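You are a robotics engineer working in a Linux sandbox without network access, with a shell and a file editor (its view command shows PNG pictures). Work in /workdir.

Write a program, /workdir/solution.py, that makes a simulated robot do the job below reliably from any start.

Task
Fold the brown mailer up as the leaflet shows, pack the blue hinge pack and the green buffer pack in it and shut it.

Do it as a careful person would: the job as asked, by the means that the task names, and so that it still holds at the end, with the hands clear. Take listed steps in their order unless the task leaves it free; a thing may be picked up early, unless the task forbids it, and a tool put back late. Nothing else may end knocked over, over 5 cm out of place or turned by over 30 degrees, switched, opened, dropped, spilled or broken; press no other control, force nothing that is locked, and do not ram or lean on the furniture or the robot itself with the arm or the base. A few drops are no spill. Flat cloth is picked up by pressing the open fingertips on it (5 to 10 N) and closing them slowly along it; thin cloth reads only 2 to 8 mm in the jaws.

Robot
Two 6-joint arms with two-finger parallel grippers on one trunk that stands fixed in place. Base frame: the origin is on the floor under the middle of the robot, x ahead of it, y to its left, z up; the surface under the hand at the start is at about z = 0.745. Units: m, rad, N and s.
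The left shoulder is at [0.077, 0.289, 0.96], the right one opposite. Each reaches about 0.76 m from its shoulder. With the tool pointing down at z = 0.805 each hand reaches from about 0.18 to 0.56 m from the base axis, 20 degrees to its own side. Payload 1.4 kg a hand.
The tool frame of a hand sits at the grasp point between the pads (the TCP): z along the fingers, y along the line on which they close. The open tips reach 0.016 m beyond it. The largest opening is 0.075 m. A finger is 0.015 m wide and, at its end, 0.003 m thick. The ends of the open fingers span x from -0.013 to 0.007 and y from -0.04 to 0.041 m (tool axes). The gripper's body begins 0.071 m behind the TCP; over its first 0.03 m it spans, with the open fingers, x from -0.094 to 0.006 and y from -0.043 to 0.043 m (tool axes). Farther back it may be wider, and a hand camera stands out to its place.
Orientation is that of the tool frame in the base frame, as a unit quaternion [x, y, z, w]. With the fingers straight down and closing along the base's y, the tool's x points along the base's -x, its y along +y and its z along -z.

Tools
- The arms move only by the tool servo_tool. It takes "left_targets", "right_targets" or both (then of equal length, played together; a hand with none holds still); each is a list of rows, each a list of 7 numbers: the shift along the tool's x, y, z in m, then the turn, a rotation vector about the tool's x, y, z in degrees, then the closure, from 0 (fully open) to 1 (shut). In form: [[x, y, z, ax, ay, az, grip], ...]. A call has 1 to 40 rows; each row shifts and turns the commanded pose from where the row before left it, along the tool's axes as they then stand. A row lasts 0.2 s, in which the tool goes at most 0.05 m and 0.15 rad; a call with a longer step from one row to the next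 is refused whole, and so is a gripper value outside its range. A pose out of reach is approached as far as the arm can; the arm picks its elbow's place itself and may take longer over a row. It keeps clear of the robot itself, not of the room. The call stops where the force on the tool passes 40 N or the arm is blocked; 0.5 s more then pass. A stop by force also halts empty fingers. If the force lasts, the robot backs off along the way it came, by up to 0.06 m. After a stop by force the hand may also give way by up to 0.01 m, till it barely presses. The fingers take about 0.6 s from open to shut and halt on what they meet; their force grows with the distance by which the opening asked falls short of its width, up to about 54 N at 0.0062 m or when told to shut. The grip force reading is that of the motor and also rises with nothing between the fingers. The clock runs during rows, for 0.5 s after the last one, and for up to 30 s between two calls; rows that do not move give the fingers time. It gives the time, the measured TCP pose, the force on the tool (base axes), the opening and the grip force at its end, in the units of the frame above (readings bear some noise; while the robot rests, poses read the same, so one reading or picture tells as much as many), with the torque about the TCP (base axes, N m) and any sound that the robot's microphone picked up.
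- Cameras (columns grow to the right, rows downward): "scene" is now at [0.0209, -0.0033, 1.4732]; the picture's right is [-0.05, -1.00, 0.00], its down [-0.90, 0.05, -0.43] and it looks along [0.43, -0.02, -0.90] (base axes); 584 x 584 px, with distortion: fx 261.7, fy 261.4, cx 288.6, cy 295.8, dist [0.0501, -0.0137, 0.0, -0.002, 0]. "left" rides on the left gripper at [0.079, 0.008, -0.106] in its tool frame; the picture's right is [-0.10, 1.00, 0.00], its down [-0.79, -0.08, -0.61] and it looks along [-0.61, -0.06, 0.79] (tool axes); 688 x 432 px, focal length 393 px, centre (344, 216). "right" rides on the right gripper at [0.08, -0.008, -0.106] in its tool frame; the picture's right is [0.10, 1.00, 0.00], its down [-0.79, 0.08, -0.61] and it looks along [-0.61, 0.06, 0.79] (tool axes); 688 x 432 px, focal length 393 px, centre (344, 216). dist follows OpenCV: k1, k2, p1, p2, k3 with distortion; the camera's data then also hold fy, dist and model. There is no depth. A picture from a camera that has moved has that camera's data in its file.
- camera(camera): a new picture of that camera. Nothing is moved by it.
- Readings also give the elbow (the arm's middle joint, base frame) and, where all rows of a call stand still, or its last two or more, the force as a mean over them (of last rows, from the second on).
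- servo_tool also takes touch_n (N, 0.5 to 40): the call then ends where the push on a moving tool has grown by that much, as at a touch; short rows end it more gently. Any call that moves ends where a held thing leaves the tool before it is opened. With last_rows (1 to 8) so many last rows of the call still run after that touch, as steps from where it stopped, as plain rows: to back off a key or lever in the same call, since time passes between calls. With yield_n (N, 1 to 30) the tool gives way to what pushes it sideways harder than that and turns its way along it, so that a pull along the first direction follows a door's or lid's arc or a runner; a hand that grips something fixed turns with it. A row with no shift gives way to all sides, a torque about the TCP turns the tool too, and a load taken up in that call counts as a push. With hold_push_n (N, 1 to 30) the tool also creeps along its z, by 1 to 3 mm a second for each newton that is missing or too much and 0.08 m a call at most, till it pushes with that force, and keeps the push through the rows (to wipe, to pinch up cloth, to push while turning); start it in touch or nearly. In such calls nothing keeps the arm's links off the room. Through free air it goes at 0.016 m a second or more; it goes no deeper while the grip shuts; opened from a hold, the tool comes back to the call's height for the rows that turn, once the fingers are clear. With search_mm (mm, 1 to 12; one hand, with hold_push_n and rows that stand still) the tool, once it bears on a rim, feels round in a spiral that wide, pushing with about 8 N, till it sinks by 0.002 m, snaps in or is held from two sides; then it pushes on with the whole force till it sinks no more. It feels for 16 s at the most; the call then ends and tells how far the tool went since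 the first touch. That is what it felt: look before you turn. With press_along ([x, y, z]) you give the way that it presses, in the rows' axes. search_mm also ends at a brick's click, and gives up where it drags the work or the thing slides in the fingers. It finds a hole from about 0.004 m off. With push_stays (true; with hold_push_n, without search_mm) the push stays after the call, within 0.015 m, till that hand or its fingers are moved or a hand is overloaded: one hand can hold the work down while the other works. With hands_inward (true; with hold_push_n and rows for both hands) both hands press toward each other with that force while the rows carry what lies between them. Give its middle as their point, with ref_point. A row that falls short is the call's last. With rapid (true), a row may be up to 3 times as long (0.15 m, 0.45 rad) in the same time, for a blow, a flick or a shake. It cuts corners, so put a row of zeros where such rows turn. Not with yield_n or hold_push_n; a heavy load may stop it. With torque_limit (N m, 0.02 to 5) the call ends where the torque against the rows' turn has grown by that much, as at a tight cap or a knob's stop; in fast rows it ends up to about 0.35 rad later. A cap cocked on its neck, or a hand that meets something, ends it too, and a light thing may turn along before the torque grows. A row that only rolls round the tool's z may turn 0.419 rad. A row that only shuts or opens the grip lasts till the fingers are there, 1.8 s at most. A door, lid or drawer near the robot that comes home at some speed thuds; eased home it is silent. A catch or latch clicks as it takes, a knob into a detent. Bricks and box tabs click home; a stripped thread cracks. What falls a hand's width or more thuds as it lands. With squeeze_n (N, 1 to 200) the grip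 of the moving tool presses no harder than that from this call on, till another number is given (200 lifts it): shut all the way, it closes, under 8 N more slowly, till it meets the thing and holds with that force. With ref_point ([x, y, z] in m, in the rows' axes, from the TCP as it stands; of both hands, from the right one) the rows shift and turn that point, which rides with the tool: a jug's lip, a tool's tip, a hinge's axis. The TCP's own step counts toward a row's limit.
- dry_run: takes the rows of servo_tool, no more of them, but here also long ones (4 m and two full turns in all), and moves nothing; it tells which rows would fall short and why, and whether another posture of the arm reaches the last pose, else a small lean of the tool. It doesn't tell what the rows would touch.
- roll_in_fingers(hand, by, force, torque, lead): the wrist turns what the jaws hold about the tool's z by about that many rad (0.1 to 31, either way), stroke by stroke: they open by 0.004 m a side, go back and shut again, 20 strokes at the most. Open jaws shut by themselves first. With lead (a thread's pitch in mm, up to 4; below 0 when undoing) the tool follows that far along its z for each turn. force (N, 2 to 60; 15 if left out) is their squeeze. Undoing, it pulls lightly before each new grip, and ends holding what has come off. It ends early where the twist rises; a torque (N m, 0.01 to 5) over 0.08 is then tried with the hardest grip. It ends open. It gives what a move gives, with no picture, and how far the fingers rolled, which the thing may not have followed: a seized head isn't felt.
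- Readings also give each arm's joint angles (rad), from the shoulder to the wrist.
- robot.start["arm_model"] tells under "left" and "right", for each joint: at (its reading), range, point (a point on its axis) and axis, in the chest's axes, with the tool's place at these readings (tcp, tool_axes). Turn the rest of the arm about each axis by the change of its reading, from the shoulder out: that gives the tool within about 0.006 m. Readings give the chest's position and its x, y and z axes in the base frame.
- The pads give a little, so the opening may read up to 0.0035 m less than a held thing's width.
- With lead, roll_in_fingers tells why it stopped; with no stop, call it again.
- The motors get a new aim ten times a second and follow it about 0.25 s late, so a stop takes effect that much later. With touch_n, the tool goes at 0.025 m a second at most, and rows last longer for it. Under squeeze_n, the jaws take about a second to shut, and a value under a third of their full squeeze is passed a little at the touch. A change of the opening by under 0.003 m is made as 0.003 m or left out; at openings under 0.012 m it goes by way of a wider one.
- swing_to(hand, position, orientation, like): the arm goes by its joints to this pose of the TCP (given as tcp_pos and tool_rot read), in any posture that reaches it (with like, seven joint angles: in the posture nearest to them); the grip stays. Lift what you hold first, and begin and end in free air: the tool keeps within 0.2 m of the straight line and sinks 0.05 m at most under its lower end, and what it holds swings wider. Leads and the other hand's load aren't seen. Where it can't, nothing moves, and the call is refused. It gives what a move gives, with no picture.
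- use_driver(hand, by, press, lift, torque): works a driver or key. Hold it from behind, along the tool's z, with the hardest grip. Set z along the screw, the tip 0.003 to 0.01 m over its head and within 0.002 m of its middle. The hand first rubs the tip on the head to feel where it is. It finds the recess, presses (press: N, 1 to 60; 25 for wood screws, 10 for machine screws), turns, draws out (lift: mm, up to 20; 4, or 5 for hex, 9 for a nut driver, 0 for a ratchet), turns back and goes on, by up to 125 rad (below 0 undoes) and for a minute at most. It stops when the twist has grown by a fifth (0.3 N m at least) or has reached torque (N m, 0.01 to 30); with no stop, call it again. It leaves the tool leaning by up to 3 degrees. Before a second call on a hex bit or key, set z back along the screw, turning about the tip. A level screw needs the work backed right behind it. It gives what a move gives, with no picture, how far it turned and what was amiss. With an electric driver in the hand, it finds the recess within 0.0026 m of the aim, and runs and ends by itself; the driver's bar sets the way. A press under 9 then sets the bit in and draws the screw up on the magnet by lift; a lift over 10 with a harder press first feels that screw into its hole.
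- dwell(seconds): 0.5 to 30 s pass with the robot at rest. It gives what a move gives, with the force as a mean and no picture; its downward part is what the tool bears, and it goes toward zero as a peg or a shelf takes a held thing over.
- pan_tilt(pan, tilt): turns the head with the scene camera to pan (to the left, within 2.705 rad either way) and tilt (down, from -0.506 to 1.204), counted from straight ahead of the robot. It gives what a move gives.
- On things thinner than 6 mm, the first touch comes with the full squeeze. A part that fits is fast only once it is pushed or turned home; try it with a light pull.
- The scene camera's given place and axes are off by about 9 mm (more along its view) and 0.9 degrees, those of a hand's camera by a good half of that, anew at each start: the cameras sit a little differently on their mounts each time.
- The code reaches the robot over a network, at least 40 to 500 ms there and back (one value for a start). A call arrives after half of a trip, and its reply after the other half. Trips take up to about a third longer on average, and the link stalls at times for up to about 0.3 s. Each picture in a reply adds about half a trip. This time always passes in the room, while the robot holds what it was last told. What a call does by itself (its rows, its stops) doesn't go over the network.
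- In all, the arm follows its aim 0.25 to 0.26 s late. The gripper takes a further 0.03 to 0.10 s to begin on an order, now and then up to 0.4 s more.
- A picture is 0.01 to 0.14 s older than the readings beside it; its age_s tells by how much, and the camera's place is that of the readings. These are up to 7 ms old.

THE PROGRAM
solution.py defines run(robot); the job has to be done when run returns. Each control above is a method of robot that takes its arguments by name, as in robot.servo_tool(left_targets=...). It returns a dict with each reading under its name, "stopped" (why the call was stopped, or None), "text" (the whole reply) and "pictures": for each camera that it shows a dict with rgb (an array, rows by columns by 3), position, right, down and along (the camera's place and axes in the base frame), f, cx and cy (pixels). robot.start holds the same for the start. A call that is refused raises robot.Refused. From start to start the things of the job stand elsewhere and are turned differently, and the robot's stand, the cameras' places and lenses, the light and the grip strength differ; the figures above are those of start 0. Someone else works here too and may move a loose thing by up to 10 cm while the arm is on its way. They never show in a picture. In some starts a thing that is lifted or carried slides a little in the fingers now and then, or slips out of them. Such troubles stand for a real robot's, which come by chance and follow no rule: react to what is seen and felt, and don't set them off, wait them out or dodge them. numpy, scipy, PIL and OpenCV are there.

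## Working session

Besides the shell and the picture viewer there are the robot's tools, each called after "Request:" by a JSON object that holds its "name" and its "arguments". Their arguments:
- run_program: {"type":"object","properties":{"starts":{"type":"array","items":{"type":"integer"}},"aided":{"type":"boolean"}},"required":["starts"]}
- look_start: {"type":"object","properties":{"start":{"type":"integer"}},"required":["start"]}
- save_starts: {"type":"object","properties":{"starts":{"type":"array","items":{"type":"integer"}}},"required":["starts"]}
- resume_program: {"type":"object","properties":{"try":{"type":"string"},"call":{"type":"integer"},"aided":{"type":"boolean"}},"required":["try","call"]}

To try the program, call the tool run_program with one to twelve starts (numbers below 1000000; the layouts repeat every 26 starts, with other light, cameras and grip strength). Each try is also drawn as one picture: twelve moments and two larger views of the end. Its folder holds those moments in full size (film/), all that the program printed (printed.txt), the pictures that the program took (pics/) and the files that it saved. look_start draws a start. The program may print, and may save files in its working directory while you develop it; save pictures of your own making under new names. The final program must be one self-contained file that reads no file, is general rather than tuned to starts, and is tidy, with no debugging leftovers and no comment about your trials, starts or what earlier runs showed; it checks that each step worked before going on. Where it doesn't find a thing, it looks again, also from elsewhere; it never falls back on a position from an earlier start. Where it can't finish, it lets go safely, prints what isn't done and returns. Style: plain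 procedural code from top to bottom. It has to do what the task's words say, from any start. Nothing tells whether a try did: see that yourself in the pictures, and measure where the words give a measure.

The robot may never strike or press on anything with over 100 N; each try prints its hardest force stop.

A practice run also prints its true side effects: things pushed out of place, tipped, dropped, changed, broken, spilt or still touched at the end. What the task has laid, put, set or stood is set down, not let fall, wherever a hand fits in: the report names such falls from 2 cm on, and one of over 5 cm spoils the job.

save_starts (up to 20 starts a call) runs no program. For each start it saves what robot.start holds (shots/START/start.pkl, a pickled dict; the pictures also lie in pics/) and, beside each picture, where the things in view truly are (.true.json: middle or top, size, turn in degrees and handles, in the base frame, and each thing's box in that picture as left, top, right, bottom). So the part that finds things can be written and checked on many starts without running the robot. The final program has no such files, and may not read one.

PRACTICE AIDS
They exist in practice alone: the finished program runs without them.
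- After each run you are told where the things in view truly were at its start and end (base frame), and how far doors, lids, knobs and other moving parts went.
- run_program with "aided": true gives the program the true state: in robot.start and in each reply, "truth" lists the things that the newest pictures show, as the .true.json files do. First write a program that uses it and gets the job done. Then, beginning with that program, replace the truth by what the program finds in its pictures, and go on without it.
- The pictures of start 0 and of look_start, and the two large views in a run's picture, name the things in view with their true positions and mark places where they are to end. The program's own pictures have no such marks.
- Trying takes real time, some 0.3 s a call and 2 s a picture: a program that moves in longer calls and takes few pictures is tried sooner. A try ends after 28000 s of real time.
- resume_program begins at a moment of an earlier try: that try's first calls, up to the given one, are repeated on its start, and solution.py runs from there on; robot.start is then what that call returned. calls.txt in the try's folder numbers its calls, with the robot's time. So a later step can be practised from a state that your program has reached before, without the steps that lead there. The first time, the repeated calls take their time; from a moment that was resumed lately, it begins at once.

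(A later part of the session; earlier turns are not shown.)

Request:
{"name": "run_program", "arguments": {"starts": [13,15,16,17,18,19,20,21,22,23,24,25], "aided": true}}

```text
start 13: the program ran to its end; ended at 982 s after 376 calls; force stops 0; side effects: none; picture: runs/063_start13/film.png
truly, at the start (base frame, m): brown mailer middle [0.425, 0.125, 0.746], turned -90.0 degrees; blue hinge pack middle [0.457, 0.447, 0.755], turned -93.0 degrees; brown mailer inside top [0.429, 0.125, 0.748], turned -90.0 degrees; green buffer pack middle [0.494, -0.211, 0.754], turned -84.0 degrees; brown mailer left inner wall middle [0.425, 0.342, 0.746], turned to 0.0 degrees (shut 90.0, open 0.0); brown mailer left front ear middle [0.326, 0.26, 0.746], turned to -0.0 degrees (shut 90.0, open 0.0); brown mailer left wall top middle [0.425, 0.305, 0.746], turned to 0.0 degrees (shut 90.0, open 0.0); brown mailer right inner wall middle [0.425, -0.092, 0.746], turned to 0.0 degrees (shut 90.0, open 0.0); brown mailer left outer wall middle [0.425, 0.267, 0.746], turned to 0.0 degrees (shut 90.0, open 0.0); brown mailer right wall top middle [0.425, -0.055, 0.746], turned to 0.0 degrees (shut 90.0, open 0.0); brown mailer right front ear middle [0.326, -0.01, 0.746], turned to -0.0 degrees (shut 90.0, open 0.0)
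truly, at the end (base frame, m): brown mailer middle [0.41, 0.005, 0.746], turned -92.0 degrees; blue hinge pack middle [0.421, 0.186, 0.755], turned -89.0 degrees; brown mailer inside top [0.414, 0.005, 0.748], turned -92.0 degrees; green buffer pack middle [0.494, -0.211, 0.754], turned -84.0 degrees; brown mailer right lid wing middle [0.473, -0.12, 0.881], turned to -0.2 degrees (shut 90.0, open 0.0); brown mailer right wall top middle [0.406, -0.1, 0.815], turned to 88.6 degrees (shut 90.0, open 0.0); brown mailer right front ear middle [0.369, -0.098, 0.78], turned to 89.6 degrees (shut 90.0, open 0.0); brown mailer right outer wall middle [0.406, -0.103, 0.781], turned to 89.6 degrees (shut 90.0, open 0.0); brown mailer right inner wall middle [0.406, -0.096, 0.781], turned to 90.8 degrees (shut 90.0, open 0.0); brown mailer left wall top middle [0.414, 0.11, 0.815], turned to 89.3 degrees (shut 90.0, open 0.0); brown mailer left lid wing middle [0.483, 0.125, 0.881], turned to -1.5 degrees (shut 90.0, open 0.0); brown mailer left outer wall middle [0.414, 0.114, 0.781], turned to 89.6 degrees (shut 90.0, open 0.0); brown mailer left inner wall middle [0.414, 0.107, 0.781], turned to 90.1 degrees (shut 90.0, open 0.0); brown mailer front wall middle [0.343, 0.008, 0.78], turned to 89.3 degrees (shut 90.0, open 0.0); brown mailer tuck flap middle [0.479, 0.003, 0.975], turned to 0.0 degrees (shut 90.0, open 0.0); brown mailer lid middle [0.478, 0.003, 0.879], turned to -0.0 degrees (shut 90.0, open 0.0)
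truly, parts that move: brown mailer left inner wall turns from 90 (shut) to 0 (open) degrees: 0 at the start, 0 to 106.6 on the way, 90.1 at the end; brown mailer left front ear turns from 90 (shut) to 0 (open) degrees: -0 at the start, -4.2 to 152.7 on the way, 89.6 at the end; brown mailer left wall top turns from 90 (shut) to 0 (open) degrees: 0 at the start, 0 to 93.3 on the way, 89.3 at the end; brown mailer right inner wall turns from 90 (shut) to 0 (open) degrees: 0 at the start, 0 to 111.7 on the way, 90.8 at the end; brown mailer left outer wall turns from 90 (shut) to 0 (open) degrees: 0 at the start, 0 to 90.4 on the way, 89.6 at the end; brown mailer right wall top turns from 90 (shut) to 0 (open) degrees: 0 at the start, -0.2 to 91.1 on the way, 88.6 at the end; brown mailer right front ear turns from 90 (shut) to 0 (open) degrees: -0 at the start, -4.2 to 119.1 on the way, 89.6 at the end; brown mailer left back ear turns from 90 (shut) to 0 (open) degrees: 0 at the start, -1 to 156.7 on the way, 89.6 at the end
Not done, because the blue hinge pack is not where it was: packing the blue hinge pack, packing the green buffer pack, folding the tuck flap, folding in the left wing, folding in the right wing, tipping the lid, shutting the lid

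start 15: the program ran to its end; ended at 1274 s after 468 calls; force stops 0; side effects: none; picture: runs/063_start15/film.png
truly, at the start (base frame, m): brown mailer middle [0.375, -0.025, 0.746], turned -90.0 degrees; blue hinge pack middle [0.433, 0.336, 0.755], turned 71.0 degrees; brown mailer inside top [0.379, -0.025, 0.748], turned -90.0 degrees; green buffer pack middle [0.415, -0.382, 0.754], turned -94.0 degrees; brown mailer right wall top middle [0.375, -0.205, 0.746], turned to 0.0 degrees (shut 90.0, open 0.0); brown mailer right outer wall middle [0.375, -0.167, 0.746], turned to 0.0 degrees (shut 90.0, open 0.0); brown mailer left front ear middle [0.276, 0.11, 0.746], turned to -0.0 degrees (shut 90.0, open 0.0); brown mailer left outer wall middle [0.375, 0.117, 0.746], turned to 0.0 degrees (shut 90.0, open 0.0); brown mailer right inner wall middle [0.375, -0.242, 0.746], turned to 0.0 degrees (shut 90.0, open 0.0); brown mailer right front ear middle [0.276, -0.16, 0.746], turned to -0.0 degrees (shut 90.0, open 0.0); brown mailer left wall top middle [0.375, 0.155, 0.746], turned to 0.0 degrees (shut 90.0, open 0.0); brown mailer left inner wall middle [0.375, 0.192, 0.746], turned to 0.0 degrees (shut 90.0, open 0.0); brown mailer front wall middle [0.275, -0.025, 0.746], turned to 0.0 degrees (shut 90.0, open 0.0); brown mailer right back ear middle [0.474, -0.16, 0.746], turned to 0.0 degrees (shut 90.0, open 0.0); brown mailer left back ear middle [0.474, 0.11, 0.746], turned to 0.0 degrees (shut 90.0, open 0.0); brown mailer back wall middle [0.476, -0.025, 0.746], turned to -0.0 degrees (shut 90.0, open 0.0)
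truly, at the end (base frame, m): brown mailer left wall top middle [0.417, 0.107, 0.815], turned to 87.8 degrees (shut 90.0, open 0.0); brown mailer left outer wall middle [0.416, 0.11, 0.781], turned to 89.6 degrees (shut 90.0, open 0.0); brown mailer right wall top middle [0.426, -0.104, 0.815], turned to 89.1 degrees (shut 90.0, open 0.0); brown mailer left inner wall middle [0.417, 0.103, 0.781], turned to 91.6 degrees (shut 90.0, open 0.0); brown mailer left lid wing middle [0.417, 0.098, 0.787], turned to 90.1 degrees (shut 90.0, open 0.0); brown mailer right outer wall middle [0.427, -0.107, 0.781], turned to 89.6 degrees (shut 90.0, open 0.0); brown mailer right inner wall middle [0.426, -0.1, 0.781], turned to 90.3 degrees (shut 90.0, open 0.0); brown mailer right lid wing middle [0.426, -0.096, 0.787], turned to 89.1 degrees (shut 90.0, open 0.0); brown mailer front wall middle [0.355, -0.002, 0.78], turned to 89.3 degrees (shut 90.0, open 0.0); brown mailer lid middle [0.422, 0.001, 0.812], turned to 90.9 degrees (shut 90.0, open 0.0)
truly, parts that move: brown mailer right wall top turns from 90 (shut) to 0 (open) degrees: 0 at the start, 0 to 93.6 on the way, 89.1 at the end; brown mailer right outer wall turns from 90 (shut) to 0 (open) degrees: 0 at the start, 0 to 90.4 on the way, 89.6 at the end; brown mailer left front ear turns from 90 (shut) to 0 (open) degrees: -0 at the start, -2.3 to 125.1 on the way, 89.6 at the end; brown mailer left outer wall turns from 90 (shut) to 0 (open) degrees: 0 at the start, -0.1 to 94.7 on the way, 89.6 at the end; brown mailer right inner wall turns from 90 (shut) to 0 (open) degrees: 0 at the start, 0 to 109.2 on the way, 90.3 at the end; brown mailer right front ear turns from 90 (shut) to 0 (open) degrees: -0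 at the start, -2.3 to 151.1 on the way, 89.6 at the end; brown mailer left wall top turns from 90 (shut) to 0 (open) degrees: 0 at the start, -0.2 to 90 on the way, 87.8 at the end; brown mailer left inner wall turns from 90 (shut) to 0 (open) degrees: 0 at the start, 0 to 112.9 on the way, 91.6 at the end

start 16: the program ran to its end; ended at 1213 s after 453 calls; force stops 0; side effects: none; picture: runs/063_start16/film.png
truly, at the start (base frame, m): brown mailer middle [0.375, 0.075, 0.746], turned -90.0 degrees; blue hinge pack middle [0.38, 0.419, 0.755], turned -84.0 degrees; brown mailer inside top [0.379, 0.075, 0.748], turned -90.0 degrees; green buffer pack middle [0.415, -0.283, 0.754], turned -57.0 degrees; brown mailer right front ear middle [0.276, -0.06, 0.746], turned to -0.0 degrees (shut 90.0, open 0.0); brown mailer right outer wall middle [0.375, -0.067, 0.746], turned to 0.0 degrees (shut 90.0, open 0.0); brown mailer right wall top middle [0.375, -0.105, 0.746], turned to 0.0 degrees (shut 90.0, open 0.0); brown mailer right inner wall middle [0.375, -0.142, 0.746], turned to 0.0 degrees (shut 90.0, open 0.0); brown mailer front wall middle [0.275, 0.075, 0.746], turned to 0.0 degrees (shut 90.0, open 0.0); brown mailer right back ear middle [0.474, -0.06, 0.746], turned to 0.0 degrees (shut 90.0, open 0.0); brown mailer left inner wall middle [0.375, 0.292, 0.746], turned to 0.0 degrees (shut 90.0, open 0.0); brown mailer back wall middle [0.476, 0.075, 0.746], turned to -0.0 degrees (shut 90.0, open 0.0); brown mailer left wall top middle [0.375, 0.255, 0.746], turned to 0.0 degrees (shut 90.0, open 0.0); brown mailer left front ear middle [0.276, 0.21, 0.746], turned to -0.0 degrees (shut 90.0, open 0.0); brown mailer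 left outer wall middle [0.375, 0.217, 0.746], turned to 0.0 degrees (shut 90.0, open 0.0); brown mailer right lid wing middle [0.576, -0.048, 0.746], turned to 0.0 degrees (shut 90.0, open 0.0)
truly, at the end (base frame, m): brown mailer right wall top middle [0.419, -0.097, 0.815], turned to 85.8 degrees (shut 90.0, open 0.0); brown mailer left wall top middle [0.41, 0.113, 0.815], turned to 90.2 degrees (shut 90.0, open 0.0); brown mailer right outer wall middle [0.419, -0.1, 0.781], turned to 89.6 degrees (shut 90.0, open 0.0); brown mailer left outer wall middle [0.41, 0.117, 0.781], turned to 89.6 degrees (shut 90.0, open 0.0); brown mailer right inner wall middle [0.419, -0.093, 0.781], turned to 93.5 degrees (shut 90.0, open 0.0); brown mailer right lid wing middle [0.418, -0.087, 0.787], turned to 92.5 degrees (shut 90.0, open 0.0); brown mailer left inner wall middle [0.41, 0.11, 0.781], turned to 89.2 degrees (shut 90.0, open 0.0); brown mailer left lid wing middle [0.41, 0.104, 0.787], turned to 91.9 degrees (shut 90.0, open 0.0); brown mailer front wall middle [0.347, 0.005, 0.78], turned to 89.2 degrees (shut 90.0, open 0.0); brown mailer lid middle [0.414, 0.008, 0.812], turned to 90.9 degrees (shut 90.0, open 0.0)
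truly, parts that move: brown mailer right front ear turns from 90 (shut) to 0 (open) degrees: -0 at the start, -3.9 to 126 on the way, 89.6 at the end; brown mailer right outer wall turns from 90 (shut) to 0 (open) degrees: 0 at the start, 0 to 94.9 on the way, 89.6 at the end; brown mailer right wall top turns from 90 (shut) to 0 (open) degrees: 0 at the start, -0.2 to 89.2 on the way, 85.8 at the end; brown mailer right inner wall turns from 90 (shut) to 0 (open) degrees: 0 at the start, 0 to 111.9 on the way, 93.5 at the end; brown mailer front wall turns from 90 (shut) to 0 (open) degrees: 0 at the start, 0 to 137.4 on the way, 89.2 at the end; brown mailer right back ear turns from 90 (shut) to 0 (open) degrees: 0 at the start, -15.1 to 128.4 on the way, 89.6 at the end; brown mailer left inner wall turns from 90 (shut) to 0 (open) degrees: 0 at the start, 0 to 108.5 on the way, 89.2 at the end; brown mailer back wall turns from 90 (shut) to 0 (open) degrees: -0 at the start, -0.1 to 142.9 on the way, 91.1 at the end

start 17: the program ran to its end; ended at 1187 s after 445 calls; force stops 0; side effects: none; picture: runs/063_start17/film.png
truly, at the start (base frame, m): brown mailer middle [0.425, 0.025, 0.746], turned -90.0 degrees; blue hinge pack middle [0.436, 0.375, 0.755], turned -176.0 degrees; brown mailer inside top [0.429, 0.025, 0.748], turned -90.0 degrees; green buffer pack middle [0.492, -0.32, 0.754], turned -96.0 degrees; brown mailer right front ear middle [0.326, -0.11, 0.746], turned to -0.0 degrees (shut 90.0, open 0.0); brown mailer right outer wall middle [0.425, -0.117, 0.746], turned to 0.0 degrees (shut 90.0, open 0.0); brown mailer right wall top middle [0.425, -0.155, 0.746], turned to 0.0 degrees (shut 90.0, open 0.0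); brown mailer front wall middle [0.325, 0.025, 0.746], turned to 0.0 degrees (shut 90.0, open 0.0); brown mailer right inner wall middle [0.425, -0.192, 0.746], turned to 0.0 degrees (shut 90.0, open 0.0); brown mailer left front ear middle [0.326, 0.16, 0.746], turned to -0.0 degrees (shut 90.0, open 0.0); brown mailer left outer wall middle [0.425, 0.167, 0.746], turned to 0.0 degrees (shut 90.0, open 0.0); brown mailer right back ear middle [0.524, -0.11, 0.746], turned to 0.0 degrees (shut 90.0, open 0.0); brown mailer left wall top middle [0.425, 0.205, 0.746], turned to 0.0 degrees (shut 90.0, open 0.0); brown mailer left inner wall middle [0.425, 0.242, 0.746], turned to 0.0 degrees (shut 90.0, open 0.0); brown mailer back wall middle [0.526, 0.025, 0.746], turned to -0.0 degrees (shut 90.0, open 0.0); brown mailer left back ear middle [0.524, 0.16, 0.746], turned to 0.0 degrees (shut 90.0, open 0.0)
truly, at the end (base frame, m): brown mailer left wall top middle [0.408, 0.118, 0.815], turned to 89.0 degrees (shut 90.0, open 0.0); brown mailer left outer wall middle [0.408, 0.121, 0.781], turned to 89.6 degrees (shut 90.0, open 0.0); brown mailer right wall top middle [0.425, -0.092, 0.815], turned to 87.5 degrees (shut 90.0, open 0.0); brown mailer right front ear middle [0.389, -0.095, 0.78], turned to 89.6 degrees (shut 90.0, open 0.0); brown mailer left inner wall middle [0.408, 0.114, 0.781], turned to 90.4 degrees (shut 90.0, open 0.0); brown mailer left lid wing middle [0.409, 0.108, 0.787], turned to 92.9 degrees (shut 90.0, open 0.0); brown mailer right outer wall middle [0.426, -0.095, 0.781], turned to 89.6 degrees (shut 90.0, open 0.0); brown mailer right inner wall middle [0.425, -0.088, 0.781], turned to 91.9 degrees (shut 90.0, open 0.0); brown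 mailer right lid wing middle [0.425, -0.083, 0.787], turned to 91.5 degrees (shut 90.0, open 0.0); brown mailer front wall middle [0.35, 0.007, 0.78], turned to 89.2 degrees (shut 90.0, open 0.0); brown mailer lid middle [0.417, 0.013, 0.812], turned to 90.8 degrees (shut 90.0, open 0.0)
truly, parts that move: brown mailer right front ear turns from 90 (shut) to 0 (open) degrees: -0 at the start, -2.3 to 121.3 on the way, 89.6 at the end; brown mailer right outer wall turns from 90 (shut) to 0 (open) degrees: 0 at the start, -0.2 to 94.8 on the way, 89.6 at the end; brown mailer right wall top turns from 90 (shut) to 0 (open) degrees: 0 at the start, -0.2 to 90.1 on the way, 87.5 at the end; brown mailer front wall turns from 90 (shut) to 0 (open) degrees: 0 at the start, -0.2 to 136.2 on the way, 89.2 at the end; brown mailer right inner wall turns from 90 (shut) to 0 (open) degrees: 0 at the start, -0.2 to 108.6 on the way, 91.9 at the end; brown mailer left front ear turns from 90 (shut) to 0 (open) degrees: -0 at the start, -2.3 to 151.8 on the way, 89.6 at the end; brown mailer left outer wall turns from 90 (shut) to 0 (open) degrees: 0 at the start, 0 to 90.4 on the way, 89.6 at the end; brown mailer right back ear turns from 90 (shut) to 0 (open) degrees: 0 at the start, -15.9 to 130.4 on the way, 89.6 at the end

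start 18: the program ran to its end; ended at 1234 s after 446 calls; force stops 0; side effects: none; picture: runs/063_start18/film.png
truly, at the start (base frame, m): brown mailer middle [0.375, 0.075, 0.746], turned -90.0 degrees; blue hinge pack middle [0.37, 0.433, 0.755], turned -120.0 degrees; brown mailer inside top [0.379, 0.075, 0.748], turned -90.0 degrees; green buffer pack middle [0.399, -0.286, 0.754], turned -96.0 degrees; brown mailer right front ear middle [0.276, -0.06, 0.746], turned to -0.0 degrees (shut 90.0, open 0.0); brown mailer right wall top middle [0.375, -0.105, 0.746], turned to 0.0 degrees (shut 90.0, open 0.0); brown mailer right outer wall middle [0.375, -0.067, 0.746], turned to 0.0 degrees (shut 90.0, open 0.0); brown mailer right inner wall middle [0.375, -0.142, 0.746], turned to 0.0 degrees (shut 90.0, open 0.0); brown mailer left outer wall middle [0.375, 0.217, 0.746], turned to 0.0 degrees (shut 90.0, open 0.0); brown mailer left front ear middle [0.276, 0.21, 0.746], turned to -0.0 degrees (shut 90.0, open 0.0); brown mailer left wall top middle [0.375, 0.255, 0.746], turned to 0.0 degrees (shut 90.0, open 0.0); brown mailer left inner wall middle [0.375, 0.292, 0.746], turned to 0.0 degrees (shut 90.0, open 0.0); brown mailer right back ear middle [0.474, -0.06, 0.746], turned to 0.0 degrees (shut 90.0, open 0.0); brown mailer front wall middle [0.275, 0.075, 0.746], turned to 0.0 degrees (shut 90.0, open 0.0); brown mailer left back ear middle [0.474, 0.21, 0.746], turned to 0.0 degrees (shut 90.0, open 0.0); brown mailer back wall middle [0.476, 0.075, 0.746], turned to -0.0 degrees (shut 90.0, open 0.0)
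truly, at the end (base frame, m): brown mailer left wall top middle [0.409, 0.095, 0.815], turned to 90.1 degrees (shut 90.0, open 0.0); brown mailer right wall top middle [0.408, -0.115, 0.815], turned to 88.5 degrees (shut 90.0, open 0.0); brown mailer left outer wall middle [0.409, 0.098, 0.781], turned to 89.6 degrees (shut 90.0, open 0.0); brown mailer right outer wall middle [0.408, -0.119, 0.781], turned to 89.6 degrees (shut 90.0, open 0.0); brown mailer left inner wall middle [0.409, 0.091, 0.781], turned to 89.3 degrees (shut 90.0, open 0.0); brown mailer right inner wall middle [0.408, -0.112, 0.781], turned to 90.9 degrees (shut 90.0, open 0.0); brown mailer left lid wing middle [0.409, 0.085, 0.787], turned to 93.2 degrees (shut 90.0, open 0.0); brown mailer right lid wing middle [0.408, -0.106, 0.787], turned to 93.6 degrees (shut 90.0, open 0.0); brown mailer front wall middle [0.341, -0.01, 0.78], turned to 89.3 degrees (shut 90.0, open 0.0); brown mailer lid middle [0.409, -0.01, 0.812], turned to 90.9 degrees (shut 90.0, open 0.0)
truly, parts that move: brown mailer right front ear turns from 90 (shut) to 0 (open) degrees: -0 at the start, -4 to 122.7 on the way, 89.6 at the end; brown mailer right wall top turns from 90 (shut) to 0 (open) degrees: 0 at the start, -0.1 to 91.2 on the way, 88.5 at the end; brown mailer right outer wall turns from 90 (shut) to 0 (open) degrees: 0 at the start, -0.2 to 95 on the way, 89.6 at the end; brown mailer right inner wall turns from 90 (shut) to 0 (open) degrees: 0 at the start, 0 to 109 on the way, 90.9 at the end; brown mailer left outer wall turns from 90 (shut) to 0 (open) degrees: 0 at the start, 0 to 90.4 on the way, 89.6 at the end; brown mailer left front ear turns from 90 (shut) to 0 (open) degrees: -0 at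 the start, -4 to 154 on the way, 89.6 at the end; brown mailer left wall top turns from 90 (shut) to 0 (open) degrees: 0 at the start, 0 to 94.9 on the way, 90.1 at the end; brown mailer left inner wall turns from 90 (shut) to 0 (open) degrees: 0 at the start, 0 to 109.1 on the way, 89.3 at the end

start 19: the program ran to its end; ended at 1168 s after 465 calls; force stops 0; side effects: none; picture: runs/063_start19/film.png
truly, at the start (base frame, m): brown mailer middle [0.325, 0.025, 0.746], turned -90.0 degrees; blue hinge pack middle [0.331, 0.387, 0.755], turned 91.0 degrees; brown mailer inside top [0.329, 0.025, 0.748], turned -90.0 degrees; green buffer pack middle [0.36, -0.304, 0.754], turned -89.0 degrees; brown mailer left wall top middle [0.325, 0.205, 0.746], turned to 0.0 degrees (shut 90.0, open 0.0); brown mailer left outer wall middle [0.325, 0.167, 0.746], turned to 0.0 degrees (shut 90.0, open 0.0); brown mailer left inner wall middle [0.325, 0.242, 0.746], turned to 0.0 degrees (shut 90.0, open 0.0); brown mailer left back ear middle [0.424, 0.16, 0.746], turned to 0.0 degrees (shut 90.0, open 0.0); brown mailer right outer wall middle [0.325, -0.117, 0.746], turned to 0.0 degrees (shut 90.0, open 0.0); brown mailer right wall top middle [0.325, -0.155, 0.746], turned to 0.0 degrees (shut 90.0, open 0.0); brown mailer left front ear middle [0.226, 0.16, 0.746], turned to -0.0 degrees (shut 90.0, open 0.0); brown mailer right inner wall middle [0.325, -0.192, 0.746], turned to 0.0 degrees (shut 90.0, open 0.0); brown mailer right front ear middle [0.226, -0.11, 0.746], turned to -0.0 degrees (shut 90.0, open 0.0); brown mailer right back ear middle [0.424, -0.11, 0.746], turned to 0.0 degrees (shut 90.0, open 0.0); brown mailer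 left lid wing middle [0.526, 0.148, 0.746], turned to 0.0 degrees (shut 90.0, open 0.0); brown mailer back wall middle [0.426, 0.025, 0.746], turned to -0.0 degrees (shut 90.0, open 0.0)
truly, at the end (base frame, m): brown mailer left wall top middle [0.418, 0.098, 0.815], turned to 89.5 degrees (shut 90.0, open 0.0); brown mailer right wall top middle [0.418, -0.112, 0.815], turned to 86.1 degrees (shut 90.0, open 0.0); brown mailer left outer wall middle [0.418, 0.102, 0.781], turned to 89.6 degrees (shut 90.0, open 0.0); brown mailer left inner wall middle [0.418, 0.094, 0.781], turned to 89.9 degrees (shut 90.0, open 0.0); brown mailer left lid wing middle [0.418, 0.089, 0.787], turned to 93.0 degrees (shut 90.0, open 0.0); brown mailer right outer wall middle [0.418, -0.115, 0.781], turned to 89.6 degrees (shut 90.0, open 0.0); brown mailer right inner wall middle [0.418, -0.108, 0.781], turned to 93.3 degrees (shut 90.0, open 0.0); brown mailer right lid wing middle [0.418, -0.104, 0.787], turned to 90.5 degrees (shut 90.0, open 0.0); brown mailer front wall middle [0.351, -0.007, 0.78], turned to 89.2 degrees (shut 90.0, open 0.0); brown mailer lid middle [0.419, -0.007, 0.812], turned to 90.9 degrees (shut 90.0, open 0.0)
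truly, parts that move: brown mailer left wall top turns from 90 (shut) to 0 (open) degrees: 0 at the start, 0 to 98.7 on the way, 89.5 at the end; brown mailer left outer wall turns from 90 (shut) to 0 (open) degrees: 0 at the start, 0 to 90.4 on the way, 89.6 at the end; brown mailer left inner wall turns from 90 (shut) to 0 (open) degrees: 0 at the start, 0 to 111.7 on the way, 89.9 at the end; brown mailer left back ear turns from 90 (shut) to 0 (open) degrees: 0 at the start, -1 to 154.2 on the way, 89.6 at the end; brown mailer right outer wall turns from 90 (shut) to 0 (open) degrees: 0 at the start, 0 to 95.1 on the way, 89.6 at the end; brown mailer right wall top turns from 90 (shut) to 0 (open) degrees: 0 at the start, -0.2 to 90.6 on the way, 86.1 at the end; brown mailer left front ear turns from 90 (shut) to 0 (open) degrees: -0 at the start, -2.6 to 125.6 on the way, 62.8 at the end; brown mailer right inner wall turns from 90 (shut) to 0 (open) degrees: 0 at the start, 0 to 111.8 on the way, 93.3 at the end

start 20: the program ran to its end; ended at 1290 s after 485 calls; force stops 0; side effects: none; picture: runs/063_start20/film.png
truly, at the start (base frame, m): brown mailer middle [0.425, -0.025, 0.746], turned -90.0 degrees; blue hinge pack middle [0.471, 0.326, 0.755], turned -110.0 degrees; brown mailer inside top [0.429, -0.025, 0.748], turned -90.0 degrees; green buffer pack middle [0.493, -0.383, 0.754], turned -87.0 degrees; brown mailer right front ear middle [0.326, -0.16, 0.746], turned to -0.0 degrees (shut 90.0, open 0.0); brown mailer front wall middle [0.325, -0.025, 0.746], turned to 0.0 degrees (shut 90.0, open 0.0); brown mailer right outer wall middle [0.425, -0.167, 0.746], turned to 0.0 degrees (shut 90.0, open 0.0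); brown mailer right wall top middle [0.425, -0.205, 0.746], turned to 0.0 degrees (shut 90.0, open 0.0); brown mailer right inner wall middle [0.425, -0.242, 0.746], turned to 0.0 degrees (shut 90.0, open 0.0); brown mailer right back ear middle [0.524, -0.16, 0.746], turned to 0.0 degrees (shut 90.0, open 0.0); brown mailer left front ear middle [0.326, 0.11, 0.746], turned to -0.0 degrees (shut 90.0, open 0.0); brown mailer back wall middle [0.526, -0.025, 0.746], turned to -0.0 degrees (shut 90.0, open 0.0); brown mailer left outer wall middle [0.425, 0.117, 0.746], turned to 0.0 degrees (shut 90.0, open 0.0); brown mailer left wall top middle [0.425, 0.155, 0.746], turned to 0.0 degrees (shut 90.0, open 0.0); brown mailer right lid wing middle [0.626, -0.148, 0.746], turned to 0.0 degrees (shut 90.0, open 0.0); brown mailer left back ear middle [0.524, 0.11, 0.746], turned to 0.0 degrees (shut 90.0, open 0.0)
truly, at the end (base frame, m): brown mailer left wall top middle [0.393, 0.223, 0.815], turned to 86.4 degrees (shut 90.0, open 0.0); brown mailer left outer wall middle [0.392, 0.226, 0.781], turned to 89.6 degrees (shut 90.0, open 0.0); brown mailer left inner wall middle [0.394, 0.219, 0.781], turned to 93.0 degrees (shut 90.0, open 0.0); brown mailer left lid wing middle [0.395, 0.213, 0.787], turned to 95.0 degrees (shut 90.0, open 0.0); brown mailer lid middle [0.416, 0.12, 0.812], turned to 90.9 degrees (shut 90.0, open 0.0); brown mailer front wall middle [0.351, 0.106, 0.78], turned to 89.3 degrees (shut 90.0, open 0.0); brown mailer back wall middle [0.48, 0.135, 0.781], turned to 91.1 degrees (shut 90.0, open 0.0); brown mailer right wall top middle [0.439, 0.018, 0.815], turned to 89.2 degrees (shut 90.0, open 0.0); brown mailer right inner wall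 middle [0.438, 0.021, 0.781], turned to 90.2 degrees (shut 90.0, open 0.0); brown mailer right outer wall middle [0.44, 0.014, 0.781], turned to 89.6 degrees (shut 90.0, open 0.0)
truly, parts that move: brown mailer right front ear turns from 90 (shut) to 0 (open) degrees: -0 at the start, -4.4 to 154.1 on the way, 89.6 at the end; brown mailer front wall turns from 90 (shut) to 0 (open) degrees: 0 at the start, 0 to 136.9 on the way, 89.3 at the end; brown mailer right outer wall turns from 90 (shut) to 0 (open) degrees: 0 at the start, 0 to 90.4 on the way, 89.6 at the end; brown mailer right wall top turns from 90 (shut) to 0 (open) degrees: 0 at the start, 0 to 98.8 on the way, 89.2 at the end; brown mailer right inner wall turns from 90 (shut) to 0 (open) degrees: 0 at the start, 0 to 107.8 on the way, 90.2 at the end; brown mailer right back ear turns from 90 (shut) to 0 (open) degrees: 0 at the start, -1 to 150.2 on the way, 89.6 at the end; brown mailer left front ear turns from 90 (shut) to 0 (open) degrees: -0 at the start, -3.2 to 123.1 on the way, 89.6 at the end; brown mailer back wall turns from 90 (shut) to 0 (open) degrees: -0 at the start, -0 to 142.1 on the way, 91.1 at the end

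start 21: the program ran to its end; ended at 1297 s after 454 calls; force stops 0; side effects: none; picture: runs/063_start21/film.png
truly, at the start (base frame, m): brown mailer middle [0.375, 0.025, 0.746], turned -90.0 degrees; blue hinge pack middle [0.369, 0.388, 0.755], turned 45.0 degrees; brown mailer inside top [0.379, 0.025, 0.748], turned -90.0 degrees; green buffer pack middle [0.391, -0.333, 0.754], turned -66.0 degrees; brown mailer left outer wall middle [0.375, 0.167, 0.746], turned to 0.0 degrees (shut 90.0, open 0.0); brown mailer left wall top middle [0.375, 0.205, 0.746], turned to 0.0 degrees (shut 90.0, open 0.0); brown mailer left inner wall middle [0.375, 0.242, 0.746], turned to 0.0 degrees (shut 90.0, open 0.0); brown mailer left front ear middle [0.276, 0.16, 0.746], turned to -0.0 degrees (shut 90.0, open 0.0); brown mailer left back ear middle [0.474, 0.16, 0.746], turned to 0.0 degrees (shut 90.0, open 0.0); brown mailer right front ear middle [0.276, -0.11, 0.746], turned to -0.0 degrees (shut 90.0, open 0.0); brown mailer right outer wall middle [0.375, -0.117, 0.746], turned to 0.0 degrees (shut 90.0, open 0.0); brown mailer right wall top middle [0.375, -0.155, 0.746], turned to 0.0 degrees (shut 90.0, open 0.0); brown mailer right inner wall middle [0.375, -0.192, 0.746], turned to 0.0 degrees (shut 90.0, open 0.0); brown mailer front wall middle [0.275, 0.025, 0.746], turned to 0.0 degrees (shut 90.0, open 0.0); brown mailer back wall middle [0.476, 0.025, 0.746], turned to -0.0 degrees (shut 90.0, open 0.0); brown mailer right back ear middle [0.474, -0.11, 0.746], turned to 0.0 degrees (shut 90.0, open 0.0)
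truly, at the end (base frame, m): brown mailer left wall top middle [0.421, 0.108, 0.815], turned to 89.9 degrees (shut 90.0, open 0.0); brown mailer right wall top middle [0.419, -0.102, 0.815], turned to 86.0 degrees (shut 90.0, open 0.0); brown mailer left outer wall middle [0.422, 0.111, 0.781], turned to 89.6 degrees (shut 90.0, open 0.0); brown mailer left inner wall middle [0.421, 0.104, 0.781], turned to 89.5 degrees (shut 90.0, open 0.0); brown mailer right outer wall middle [0.419, -0.106, 0.781], turned to 89.6 degrees (shut 90.0, open 0.0); brown mailer left lid wing middle [0.421, 0.099, 0.787], turned to 92.5 degrees (shut 90.0, open 0.0); brown mailer right inner wall middle [0.419, -0.099, 0.781], turned to 93.4 degrees (shut 90.0, open 0.0); brown mailer right lid wing middle [0.419, -0.092, 0.787], turned to 94.6 degrees (shut 90.0, open 0.0); brown mailer front wall middle [0.353, 0.004, 0.78], turned to 89.2 degrees (shut 90.0, open 0.0); brown mailer lid middle [0.421, 0.003, 0.812], turned to 90.9 degrees (shut 90.0, open 0.0)
truly, parts that move: brown mailer left outer wall turns from 90 (shut) to 0 (open) degrees: 0 at the start, 0 to 90.4 on the way, 89.6 at the end; brown mailer left wall top turns from 90 (shut) to 0 (open) degrees: 0 at the start, 0 to 95.8 on the way, 89.9 at the end; brown mailer left inner wall turns from 90 (shut) to 0 (open) degrees: 0 at the start, -0.1 to 106.5 on the way, 89.5 at the end; brown mailer left front ear turns from 90 (shut) to 0 (open) degrees: -0 at the start, -2.7 to 154.3 on the way, 89.6 at the end; brown mailer left back ear turns from 90 (shut) to 0 (open) degrees: 0 at the start, -1 to 158 on the way, 89.6 at the end; brown mailer right front ear turns from 90 (shut) to 0 (open) degrees: -0 at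 the start, -2.7 to 124.5 on the way, 89.6 at the end; brown mailer right outer wall turns from 90 (shut) to 0 (open) degrees: 0 at the start, -0.1 to 94.6 on the way, 89.6 at the end; brown mailer right wall top turns from 90 (shut) to 0 (open) degrees: 0 at the start, -0.3 to 89.5 on the way, 86 at the end

start 22: the program ran to its end; ended at 1207 s after 464 calls; force stops 0; side effects: none; picture: runs/063_start22/film.png
truly, at the start (base frame, m): brown mailer middle [0.375, -0.075, 0.746], turned -90.0 degrees; blue hinge pack middle [0.362, 0.272, 0.755], turned -14.0 degrees; brown mailer inside top [0.379, -0.075, 0.748], turned -90.0 degrees; green buffer pack middle [0.387, -0.427, 0.754], turned -90.0 degrees; brown mailer left front ear middle [0.276, 0.06, 0.746], turned to -0.0 degrees (shut 90.0, open 0.0); brown mailer left outer wall middle [0.375, 0.067, 0.746], turned to 0.0 degrees (shut 90.0, open 0.0); brown mailer left wall top middle [0.375, 0.105, 0.746], turned to 0.0 degrees (shut 90.0, open 0.0); brown mailer right outer wall middle [0.375, -0.217, 0.746], turned to 0.0 degrees (shut 90.0, open 0.0); brown mailer front wall middle [0.275, -0.075, 0.746], turned to 0.0 degrees (shut 90.0, open 0.0); brown mailer right wall top middle [0.375, -0.255, 0.746], turned to 0.0 degrees (shut 90.0, open 0.0); brown mailer right front ear middle [0.276, -0.21, 0.746], turned to -0.0 degrees (shut 90.0, open 0.0); brown mailer left inner wall middle [0.375, 0.142, 0.746], turned to 0.0 degrees (shut 90.0, open 0.0); brown mailer right inner wall middle [0.375, -0.292, 0.746], turned to 0.0 degrees (shut 90.0, open 0.0); brown mailer right back ear middle [0.474, -0.21, 0.746], turned to 0.0 degrees (shut 90.0, open 0.0);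 brown mailer left back ear middle [0.474, 0.06, 0.746], turned to 0.0 degrees (shut 90.0, open 0.0); brown mailer back wall middle [0.476, -0.075, 0.746], turned to -0.0 degrees (shut 90.0, open 0.0)
truly, at the end (base frame, m): brown mailer left wall top middle [0.413, 0.117, 0.815], turned to 86.5 degrees (shut 90.0, open 0.0); brown mailer right wall top middle [0.431, -0.093, 0.814], turned to 90.8 degrees (shut 90.0, open 0.0); brown mailer left outer wall middle [0.413, 0.12, 0.781], turned to 89.6 degrees (shut 90.0, open 0.0); brown mailer left inner wall middle [0.413, 0.113, 0.781], turned to 92.9 degrees (shut 90.0, open 0.0); brown mailer right outer wall middle [0.432, -0.096, 0.781], turned to 89.6 degrees (shut 90.0, open 0.0); brown mailer left lid wing middle [0.414, 0.107, 0.787], turned to 92.7 degrees (shut 90.0, open 0.0); brown mailer right inner wall middle [0.431, -0.089, 0.781], turned to 88.6 degrees (shut 90.0, open 0.0); brown mailer right lid wing middle [0.431, -0.085, 0.787], turned to 89.1 degrees (shut 90.0, open 0.0); brown mailer front wall middle [0.356, 0.006, 0.78], turned to 89.2 degrees (shut 90.0, open 0.0); brown mailer lid middle [0.423, 0.012, 0.812], turned to 90.9 degrees (shut 90.0, open 0.0)
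truly, parts that move: brown mailer left front ear turns from 90 (shut) to 0 (open) degrees: -0 at the start, -3.7 to 124.8 on the way, 89.6 at the end; brown mailer left outer wall turns from 90 (shut) to 0 (open) degrees: 0 at the start, -0.2 to 95.2 on the way, 89.6 at the end; brown mailer left wall top turns from 90 (shut) to 0 (open) degrees: 0 at the start, -0.2 to 90.2 on the way, 86.5 at the end; brown mailer right outer wall turns from 90 (shut) to 0 (open) degrees: 0 at the start, 0 to 90.4 on the way, 89.6 at the end; brown mailer front wall turns from 90 (shut) to 0 (open) degrees: 0 at the start, 0 to 137.3 on the way, 89.2 at the end; brown mailer right wall top turns from 90 (shut) to 0 (open) degrees: 0 at the start, 0 to 97.6 on the way, 90.8 at the end; brown mailer right front ear turns from 90 (shut) to 0 (open) degrees: -0 at the start, -3.7 to 151.6 on the way, 89.6 at the end; brown mailer left inner wall turns from 90 (shut) to 0 (open) degrees: 0 at the start, 0 to 112.1 on the way, 92.9 at the end

start 23: the program ran to its end; ended at 1322 s after 454 calls; force stops 0; side effects: none; picture: runs/063_start23/film.png
truly, at the start (base frame, m): brown mailer middle [0.375, -0.025, 0.746], turned -90.0 degrees; blue hinge pack middle [0.37, 0.329, 0.755], turned -101.0 degrees; brown mailer inside top [0.379, -0.025, 0.748], turned -90.0 degrees; green buffer pack middle [0.371, -0.362, 0.754], turned -90.0 degrees; brown mailer left front ear middle [0.276, 0.11, 0.746], turned to -0.0 degrees (shut 90.0, open 0.0); brown mailer front wall middle [0.275, -0.025, 0.746], turned to 0.0 degrees (shut 90.0, open 0.0); brown mailer left outer wall middle [0.375, 0.117, 0.746], turned to 0.0 degrees (shut 90.0, open 0.0);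 brown mailer left wall top middle [0.375, 0.155, 0.746], turned to 0.0 degrees (shut 90.0, open 0.0); brown mailer left inner wall middle [0.375, 0.192, 0.746], turned to 0.0 degrees (shut 90.0, open 0.0); brown mailer left back ear middle [0.474, 0.11, 0.746], turned to 0.0 degrees (shut 90.0, open 0.0); brown mailer back wall middle [0.476, -0.025, 0.746], turned to -0.0 degrees (shut 90.0, open 0.0); brown mailer right front ear middle [0.276, -0.16, 0.746], turned to -0.0 degrees (shut 90.0, open 0.0); brown mailer right inner wall middle [0.375, -0.242, 0.746], turned to 0.0 degrees (shut 90.0, open 0.0); brown mailer right outer wall middle [0.375, -0.167, 0.746], turned to 0.0 degrees (shut 90.0, open 0.0); brown mailer right wall top middle [0.375, -0.205, 0.746], turned to 0.0 degrees (shut 90.0, open 0.0); brown mailer left lid wing middle [0.576, 0.098, 0.746], turned to 0.0 degrees (shut 90.0, open 0.0)
truly, at the end (base frame, m): brown mailer right wall top middle [0.428, -0.106, 0.814], turned to 90.7 degrees (shut 90.0, open 0.0); brown mailer left wall top middle [0.435, 0.104, 0.815], turned to 88.4 degrees (shut 90.0, open 0.0); brown mailer right outer wall middle [0.428, -0.11, 0.781], turned to 89.6 degrees (shut 90.0, open 0.0); brown mailer left outer wall middle [0.435, 0.107, 0.781], turned to 89.6 degrees (shut 90.0, open 0.0); brown mailer right inner wall middle [0.429, -0.102, 0.781], turned to 88.7 degrees (shut 90.0, open 0.0); brown mailer right lid wing middle [0.429, -0.097, 0.787], turned to 91.4 degrees (shut 90.0, open 0.0); brown mailer left inner wall middle [0.435, 0.1, 0.781], turned to 91.0 degrees (shut 90.0, open 0.0); brown mailer left lid wing middle [0.435, 0.095, 0.787], turned to 91.0 degrees (shut 90.0, open 0.0);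 brown mailer front wall middle [0.365, 0.001, 0.78], turned to 89.2 degrees (shut 90.0, open 0.0); brown mailer lid middle [0.432, -0.001, 0.812], turned to 90.9 degrees (shut 90.0, open 0.0)
truly, parts that move: brown mailer left front ear turns from 90 (shut) to 0 (open) degrees: -0 at the start, -3.4 to 123.3 on the way, 89.6 at the end; brown mailer front wall turns from 90 (shut) to 0 (open) degrees: 0 at the start, 0 to 137 on the way, 89.2 at the end; brown mailer left outer wall turns from 90 (shut) to 0 (open) degrees: 0 at the start, 0 to 94.8 on the way, 89.6 at the end; brown mailer left wall top turns from 90 (shut) to 0 (open) degrees: 0 at the start, -0.3 to 91 on the way, 88.4 at the end; brown mailer left inner wall turns from 90 (shut) to 0 (open) degrees: 0 at the start, 0 to 110.2 on the way, 91 at the end; brown mailer left back ear turns from 90 (shut) to 0 (open) degrees: 0 at the start, -14 to 128.8 on the way, 89.6 at the end; brown mailer back wall turns from 90 (shut) to 0 (open) degrees: -0 at the start, -0.1 to 142.4 on the way, 91.1 at the end; brown mailer right front ear turns from 90 (shut) to 0 (open) degrees: -0 at the start, -3.4 to 151.6 on the way, 89.6 at the end

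start 24: the program ran to its end; ended at 1432 s after 573 calls; force stops 1, the hardest at 40 N; side effects: none; picture: runs/063_start24/film.png
truly, at the start (base frame, m): brown mailer middle [0.375, 0.125, 0.746], turned -90.0 degrees; blue hinge pack middle [0.383, 0.48, 0.755], turned -74.0 degrees; brown mailer inside top [0.379, 0.125, 0.748], turned -90.0 degrees; green buffer pack middle [0.447, -0.239, 0.754], turned -84.0 degrees; brown mailer left front ear middle [0.276, 0.26, 0.746], turned to -0.0 degrees (shut 90.0, open 0.0); brown mailer left outer wall middle [0.375, 0.267, 0.746], turned to 0.0 degrees (shut 90.0, open 0.0); brown mailer left wall top middle [0.375, 0.305, 0.746], turned to 0.0 degrees (shut 90.0, open 0.0); brown mailer left inner wall middle [0.375, 0.342, 0.746], turned to 0.0 degrees (shut 90.0, open 0.0); brown mailer front wall middle [0.275, 0.125, 0.746], turned to 0.0 degrees (shut 90.0, open 0.0); brown mailer left back ear middle [0.474, 0.26, 0.746], turned to 0.0 degrees (shut 90.0, open 0.0); brown mailer back wall middle [0.476, 0.125, 0.746], turned to -0.0 degrees (shut 90.0, open 0.0); brown mailer right front ear middle [0.276, -0.01, 0.746], turned to -0.0 degrees (shut 90.0, open 0.0); brown mailer left lid wing middle [0.576, 0.248, 0.746], turned to 0.0 degrees (shut 90.0, open 0.0); brown mailer right outer wall middle [0.375, -0.017, 0.746], turned to 0.0 degrees (shut 90.0, open 0.0); brown mailer lid middle [0.574, 0.125, 0.746], turned to 0.0 degrees (shut 90.0, open 0.0); brown mailer right back ear middle [0.474, -0.01, 0.746], turned to 0.0 degrees (shut 90.0, open 0.0)
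truly, at the end (base frame, m): brown mailer middle [0.422, -0.042, 0.746], turned -85.0 degrees; blue hinge pack middle [0.432, 0.001, 0.758], turned -85.0 degrees; brown mailer inside top [0.426, -0.042, 0.748], turned -85.0 degrees; green buffer pack middle [0.42, -0.073, 0.757], turned -89.0 degrees; brown mailer right front ear middle [0.395, -0.151, 0.779], turned to 89.6 degrees (shut 90.0, open 0.0); brown mailer right wall top middle [0.432, -0.147, 0.815], turned to 83.9 degrees (shut 90.0, open 0.0); brown mailer right lid wing middle [0.47, -0.141, 0.88], turned to 76.5 degrees (shut 90.0, open 0.0); brown mailer right outer wall middle [0.432, -0.151, 0.781], turned to 89.6 degrees (shut 90.0, open 0.0); brown mailer right inner wall middle [0.431, -0.143, 0.782], turned to 95.4 degrees (shut 90.0, open 0.0); brown mailer left lid wing middle [0.45, 0.059, 0.88], turned to 87.2 degrees (shut 90.0, open 0.0); brown mailer left wall top middle [0.412, 0.062, 0.815], turned to 89.2 degrees (shut 90.0, open 0.0); brown mailer left outer wall middle [0.411, 0.066, 0.781], turned to 89.6 degrees (shut 90.0, open 0.0); brown mailer front wall middle [0.355, -0.049, 0.78], turned to 89.5 degrees (shut 90.0, open 0.0); brown mailer tuck flap middle [0.453, -0.04, 0.951], turned to 74.6 degrees (shut 90.0, open 0.0); brown mailer lid middle [0.485, -0.036, 0.879], turned to 1.2 degrees (shut 90.0, open 0.0)
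truly, parts that move: brown mailer left front ear turns from 90 (shut) to 0 (open) degrees: -0 at the start, -5.9 to 152.7 on the way, 89.6 at the end; brown mailer left outer wall turns from 90 (shut) to 0 (open) degrees: 0 at the start, -0.2 to 90.4 on the way, 89.6 at the end; brown mailer left wall top turns from 90 (shut) to 0 (open) degrees: 0 at the start, 0 to 95.5 on the way, 89.2 at the end; brown mailer left inner wall turns from 90 (shut) to 0 (open) degrees: 0 at the start, 0 to 107.9 on the way, 90 at the end; brown mailer front wall turns from 90 (shut) to 0 (open) degrees: 0 at the start, 0 to 138.7 on the way, 89.5 at the end; brown mailer left back ear turns from 90 (shut) to 0 (open) degrees: 0 at the start, -1 to 149.4 on the way, 89.6 at the end; brown mailer back wall turns from 90 (shut) to 0 (open) degrees: -0 at the start, -0 to 142.1 on the way, 90.7 at the end; brown mailer right front ear turns from 90 (shut) to 0 (open) degrees: -0 at the start, -5.9 to 118.2 on the way, 89.6 at the end
Not done, because the left hand slips off the side wall: tipping the lid, shutting the lid

start 25: the program ran to its end; ended at 1177 s after 469 calls; force stops 0; side effects: none; picture: runs/063_start25/film.png
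truly, at the start (base frame, m): brown mailer middle [0.375, 0.075, 0.746], turned -90.0 degrees; blue hinge pack middle [0.426, 0.423, 0.755], turned 173.0 degrees; brown mailer inside top [0.379, 0.075, 0.748], turned -90.0 degrees; green buffer pack middle [0.407, -0.275, 0.754], turned -79.0 degrees; brown mailer left wall top middle [0.375, 0.255, 0.746], turned to 0.0 degrees (shut 90.0, open 0.0); brown mailer left inner wall middle [0.375, 0.292, 0.746], turned to 0.0 degrees (shut 90.0, open 0.0); brown mailer left outer wall middle [0.375, 0.217, 0.746], turned to 0.0 degrees (shut 90.0, open 0.0); brown mailer left front ear middle [0.276, 0.21, 0.746], turned to -0.0 degrees (shut 90.0, open 0.0); brown mailer left back ear middle [0.474, 0.21, 0.746], turned to 0.0 degrees (shut 90.0, open 0.0); brown mailer front wall middle [0.275, 0.075, 0.746], turned to 0.0 degrees (shut 90.0, open 0.0); brown mailer back wall middle [0.476, 0.075, 0.746], turned to -0.0 degrees (shut 90.0, open 0.0); brown mailer left lid wing middle [0.576, 0.198, 0.746], turned to 0.0 degrees (shut 90.0, open 0.0); brown mailer lid middle [0.574, 0.075, 0.746], turned to 0.0 degrees (shut 90.0, open 0.0); brown mailer right inner wall middle [0.375, -0.142, 0.746], turned to 0.0 degrees (shut 90.0, open 0.0); brown mailer right front ear middle [0.276, -0.06, 0.746], turned to -0.0 degrees (shut 90.0, open 0.0); brown mailer right outer wall middle [0.375, -0.067, 0.746], turned to 0.0 degrees (shut 90.0, open 0.0)
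truly, at the end (base frame, m): brown mailer left wall top middle [0.408, 0.104, 0.815], turned to 88.9 degrees (shut 90.0, open 0.0); brown mailer right wall top middle [0.411, -0.106, 0.815], turned to 86.6 degrees (shut 90.0, open 0.0); brown mailer right outer wall middle [0.411, -0.109, 0.781], turned to 89.6 degrees (shut 90.0, open 0.0); brown mailer left outer wall middle [0.408, 0.108, 0.781], turned to 89.6 degrees (shut 90.0, open 0.0); brown mailer right inner wall middle [0.411, -0.102, 0.781], turned to 92.8 degrees (shut 90.0, open 0.0); brown mailer left inner wall middle [0.408, 0.101, 0.781], turned to 90.5 degrees (shut 90.0, open 0.0); brown mailer left lid wing middle [0.409, 0.096, 0.787], turned to 91.1 degrees (shut 90.0, open 0.0); brown mailer right lid wing middle [0.411, -0.096, 0.787], turned to 93.0 degrees (shut 90.0, open 0.0); brown mailer front wall middle [0.343, -0.002, 0.78], turned to 89.2 degrees (shut 90.0, open 0.0); brown mailer lid middle [0.41, -0.001, 0.812], turned to 90.9 degrees (shut 90.0, open 0.0)
truly, parts that move: brown mailer left wall top turns from 90 (shut) to 0 (open) degrees: 0 at the start, 0 to 98.5 on the way, 88.9 at the end; brown mailer left inner wall turns from 90 (shut) to 0 (open) degrees: 0 at the start, 0 to 109.4 on the way, 90.5 at the end; brown mailer left outer wall turns from 90 (shut) to 0 (open) degrees: 0 at the start, -0.2 to 90.4 on the way, 89.6 at the end; brown mailer left front ear turns from 90 (shut) to 0 (open) degrees: -0 at the start, -3.5 to 154.3 on the way, 89.6 at the end; brown mailer left back ear turns from 90 (shut) to 0 (open) degrees: 0 at the start, -1.1 to 154.5 on the way, 89.6 at the end; brown mailer front wall turns from 90 (shut) to 0 (open) degrees: 0 at the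 start, 0 to 137.1 on the way, 89.2 at the end; brown mailer back wall turns from 90 (shut) to 0 (open) degrees: -0 at the start, -0.1 to 143 on the way, 91.1 at the end; brown mailer left lid wing turns from 90 (shut) to 0 (open) degrees: 0 at the start, -0.1 to 153.6 on the way, 91.1 at the end
```

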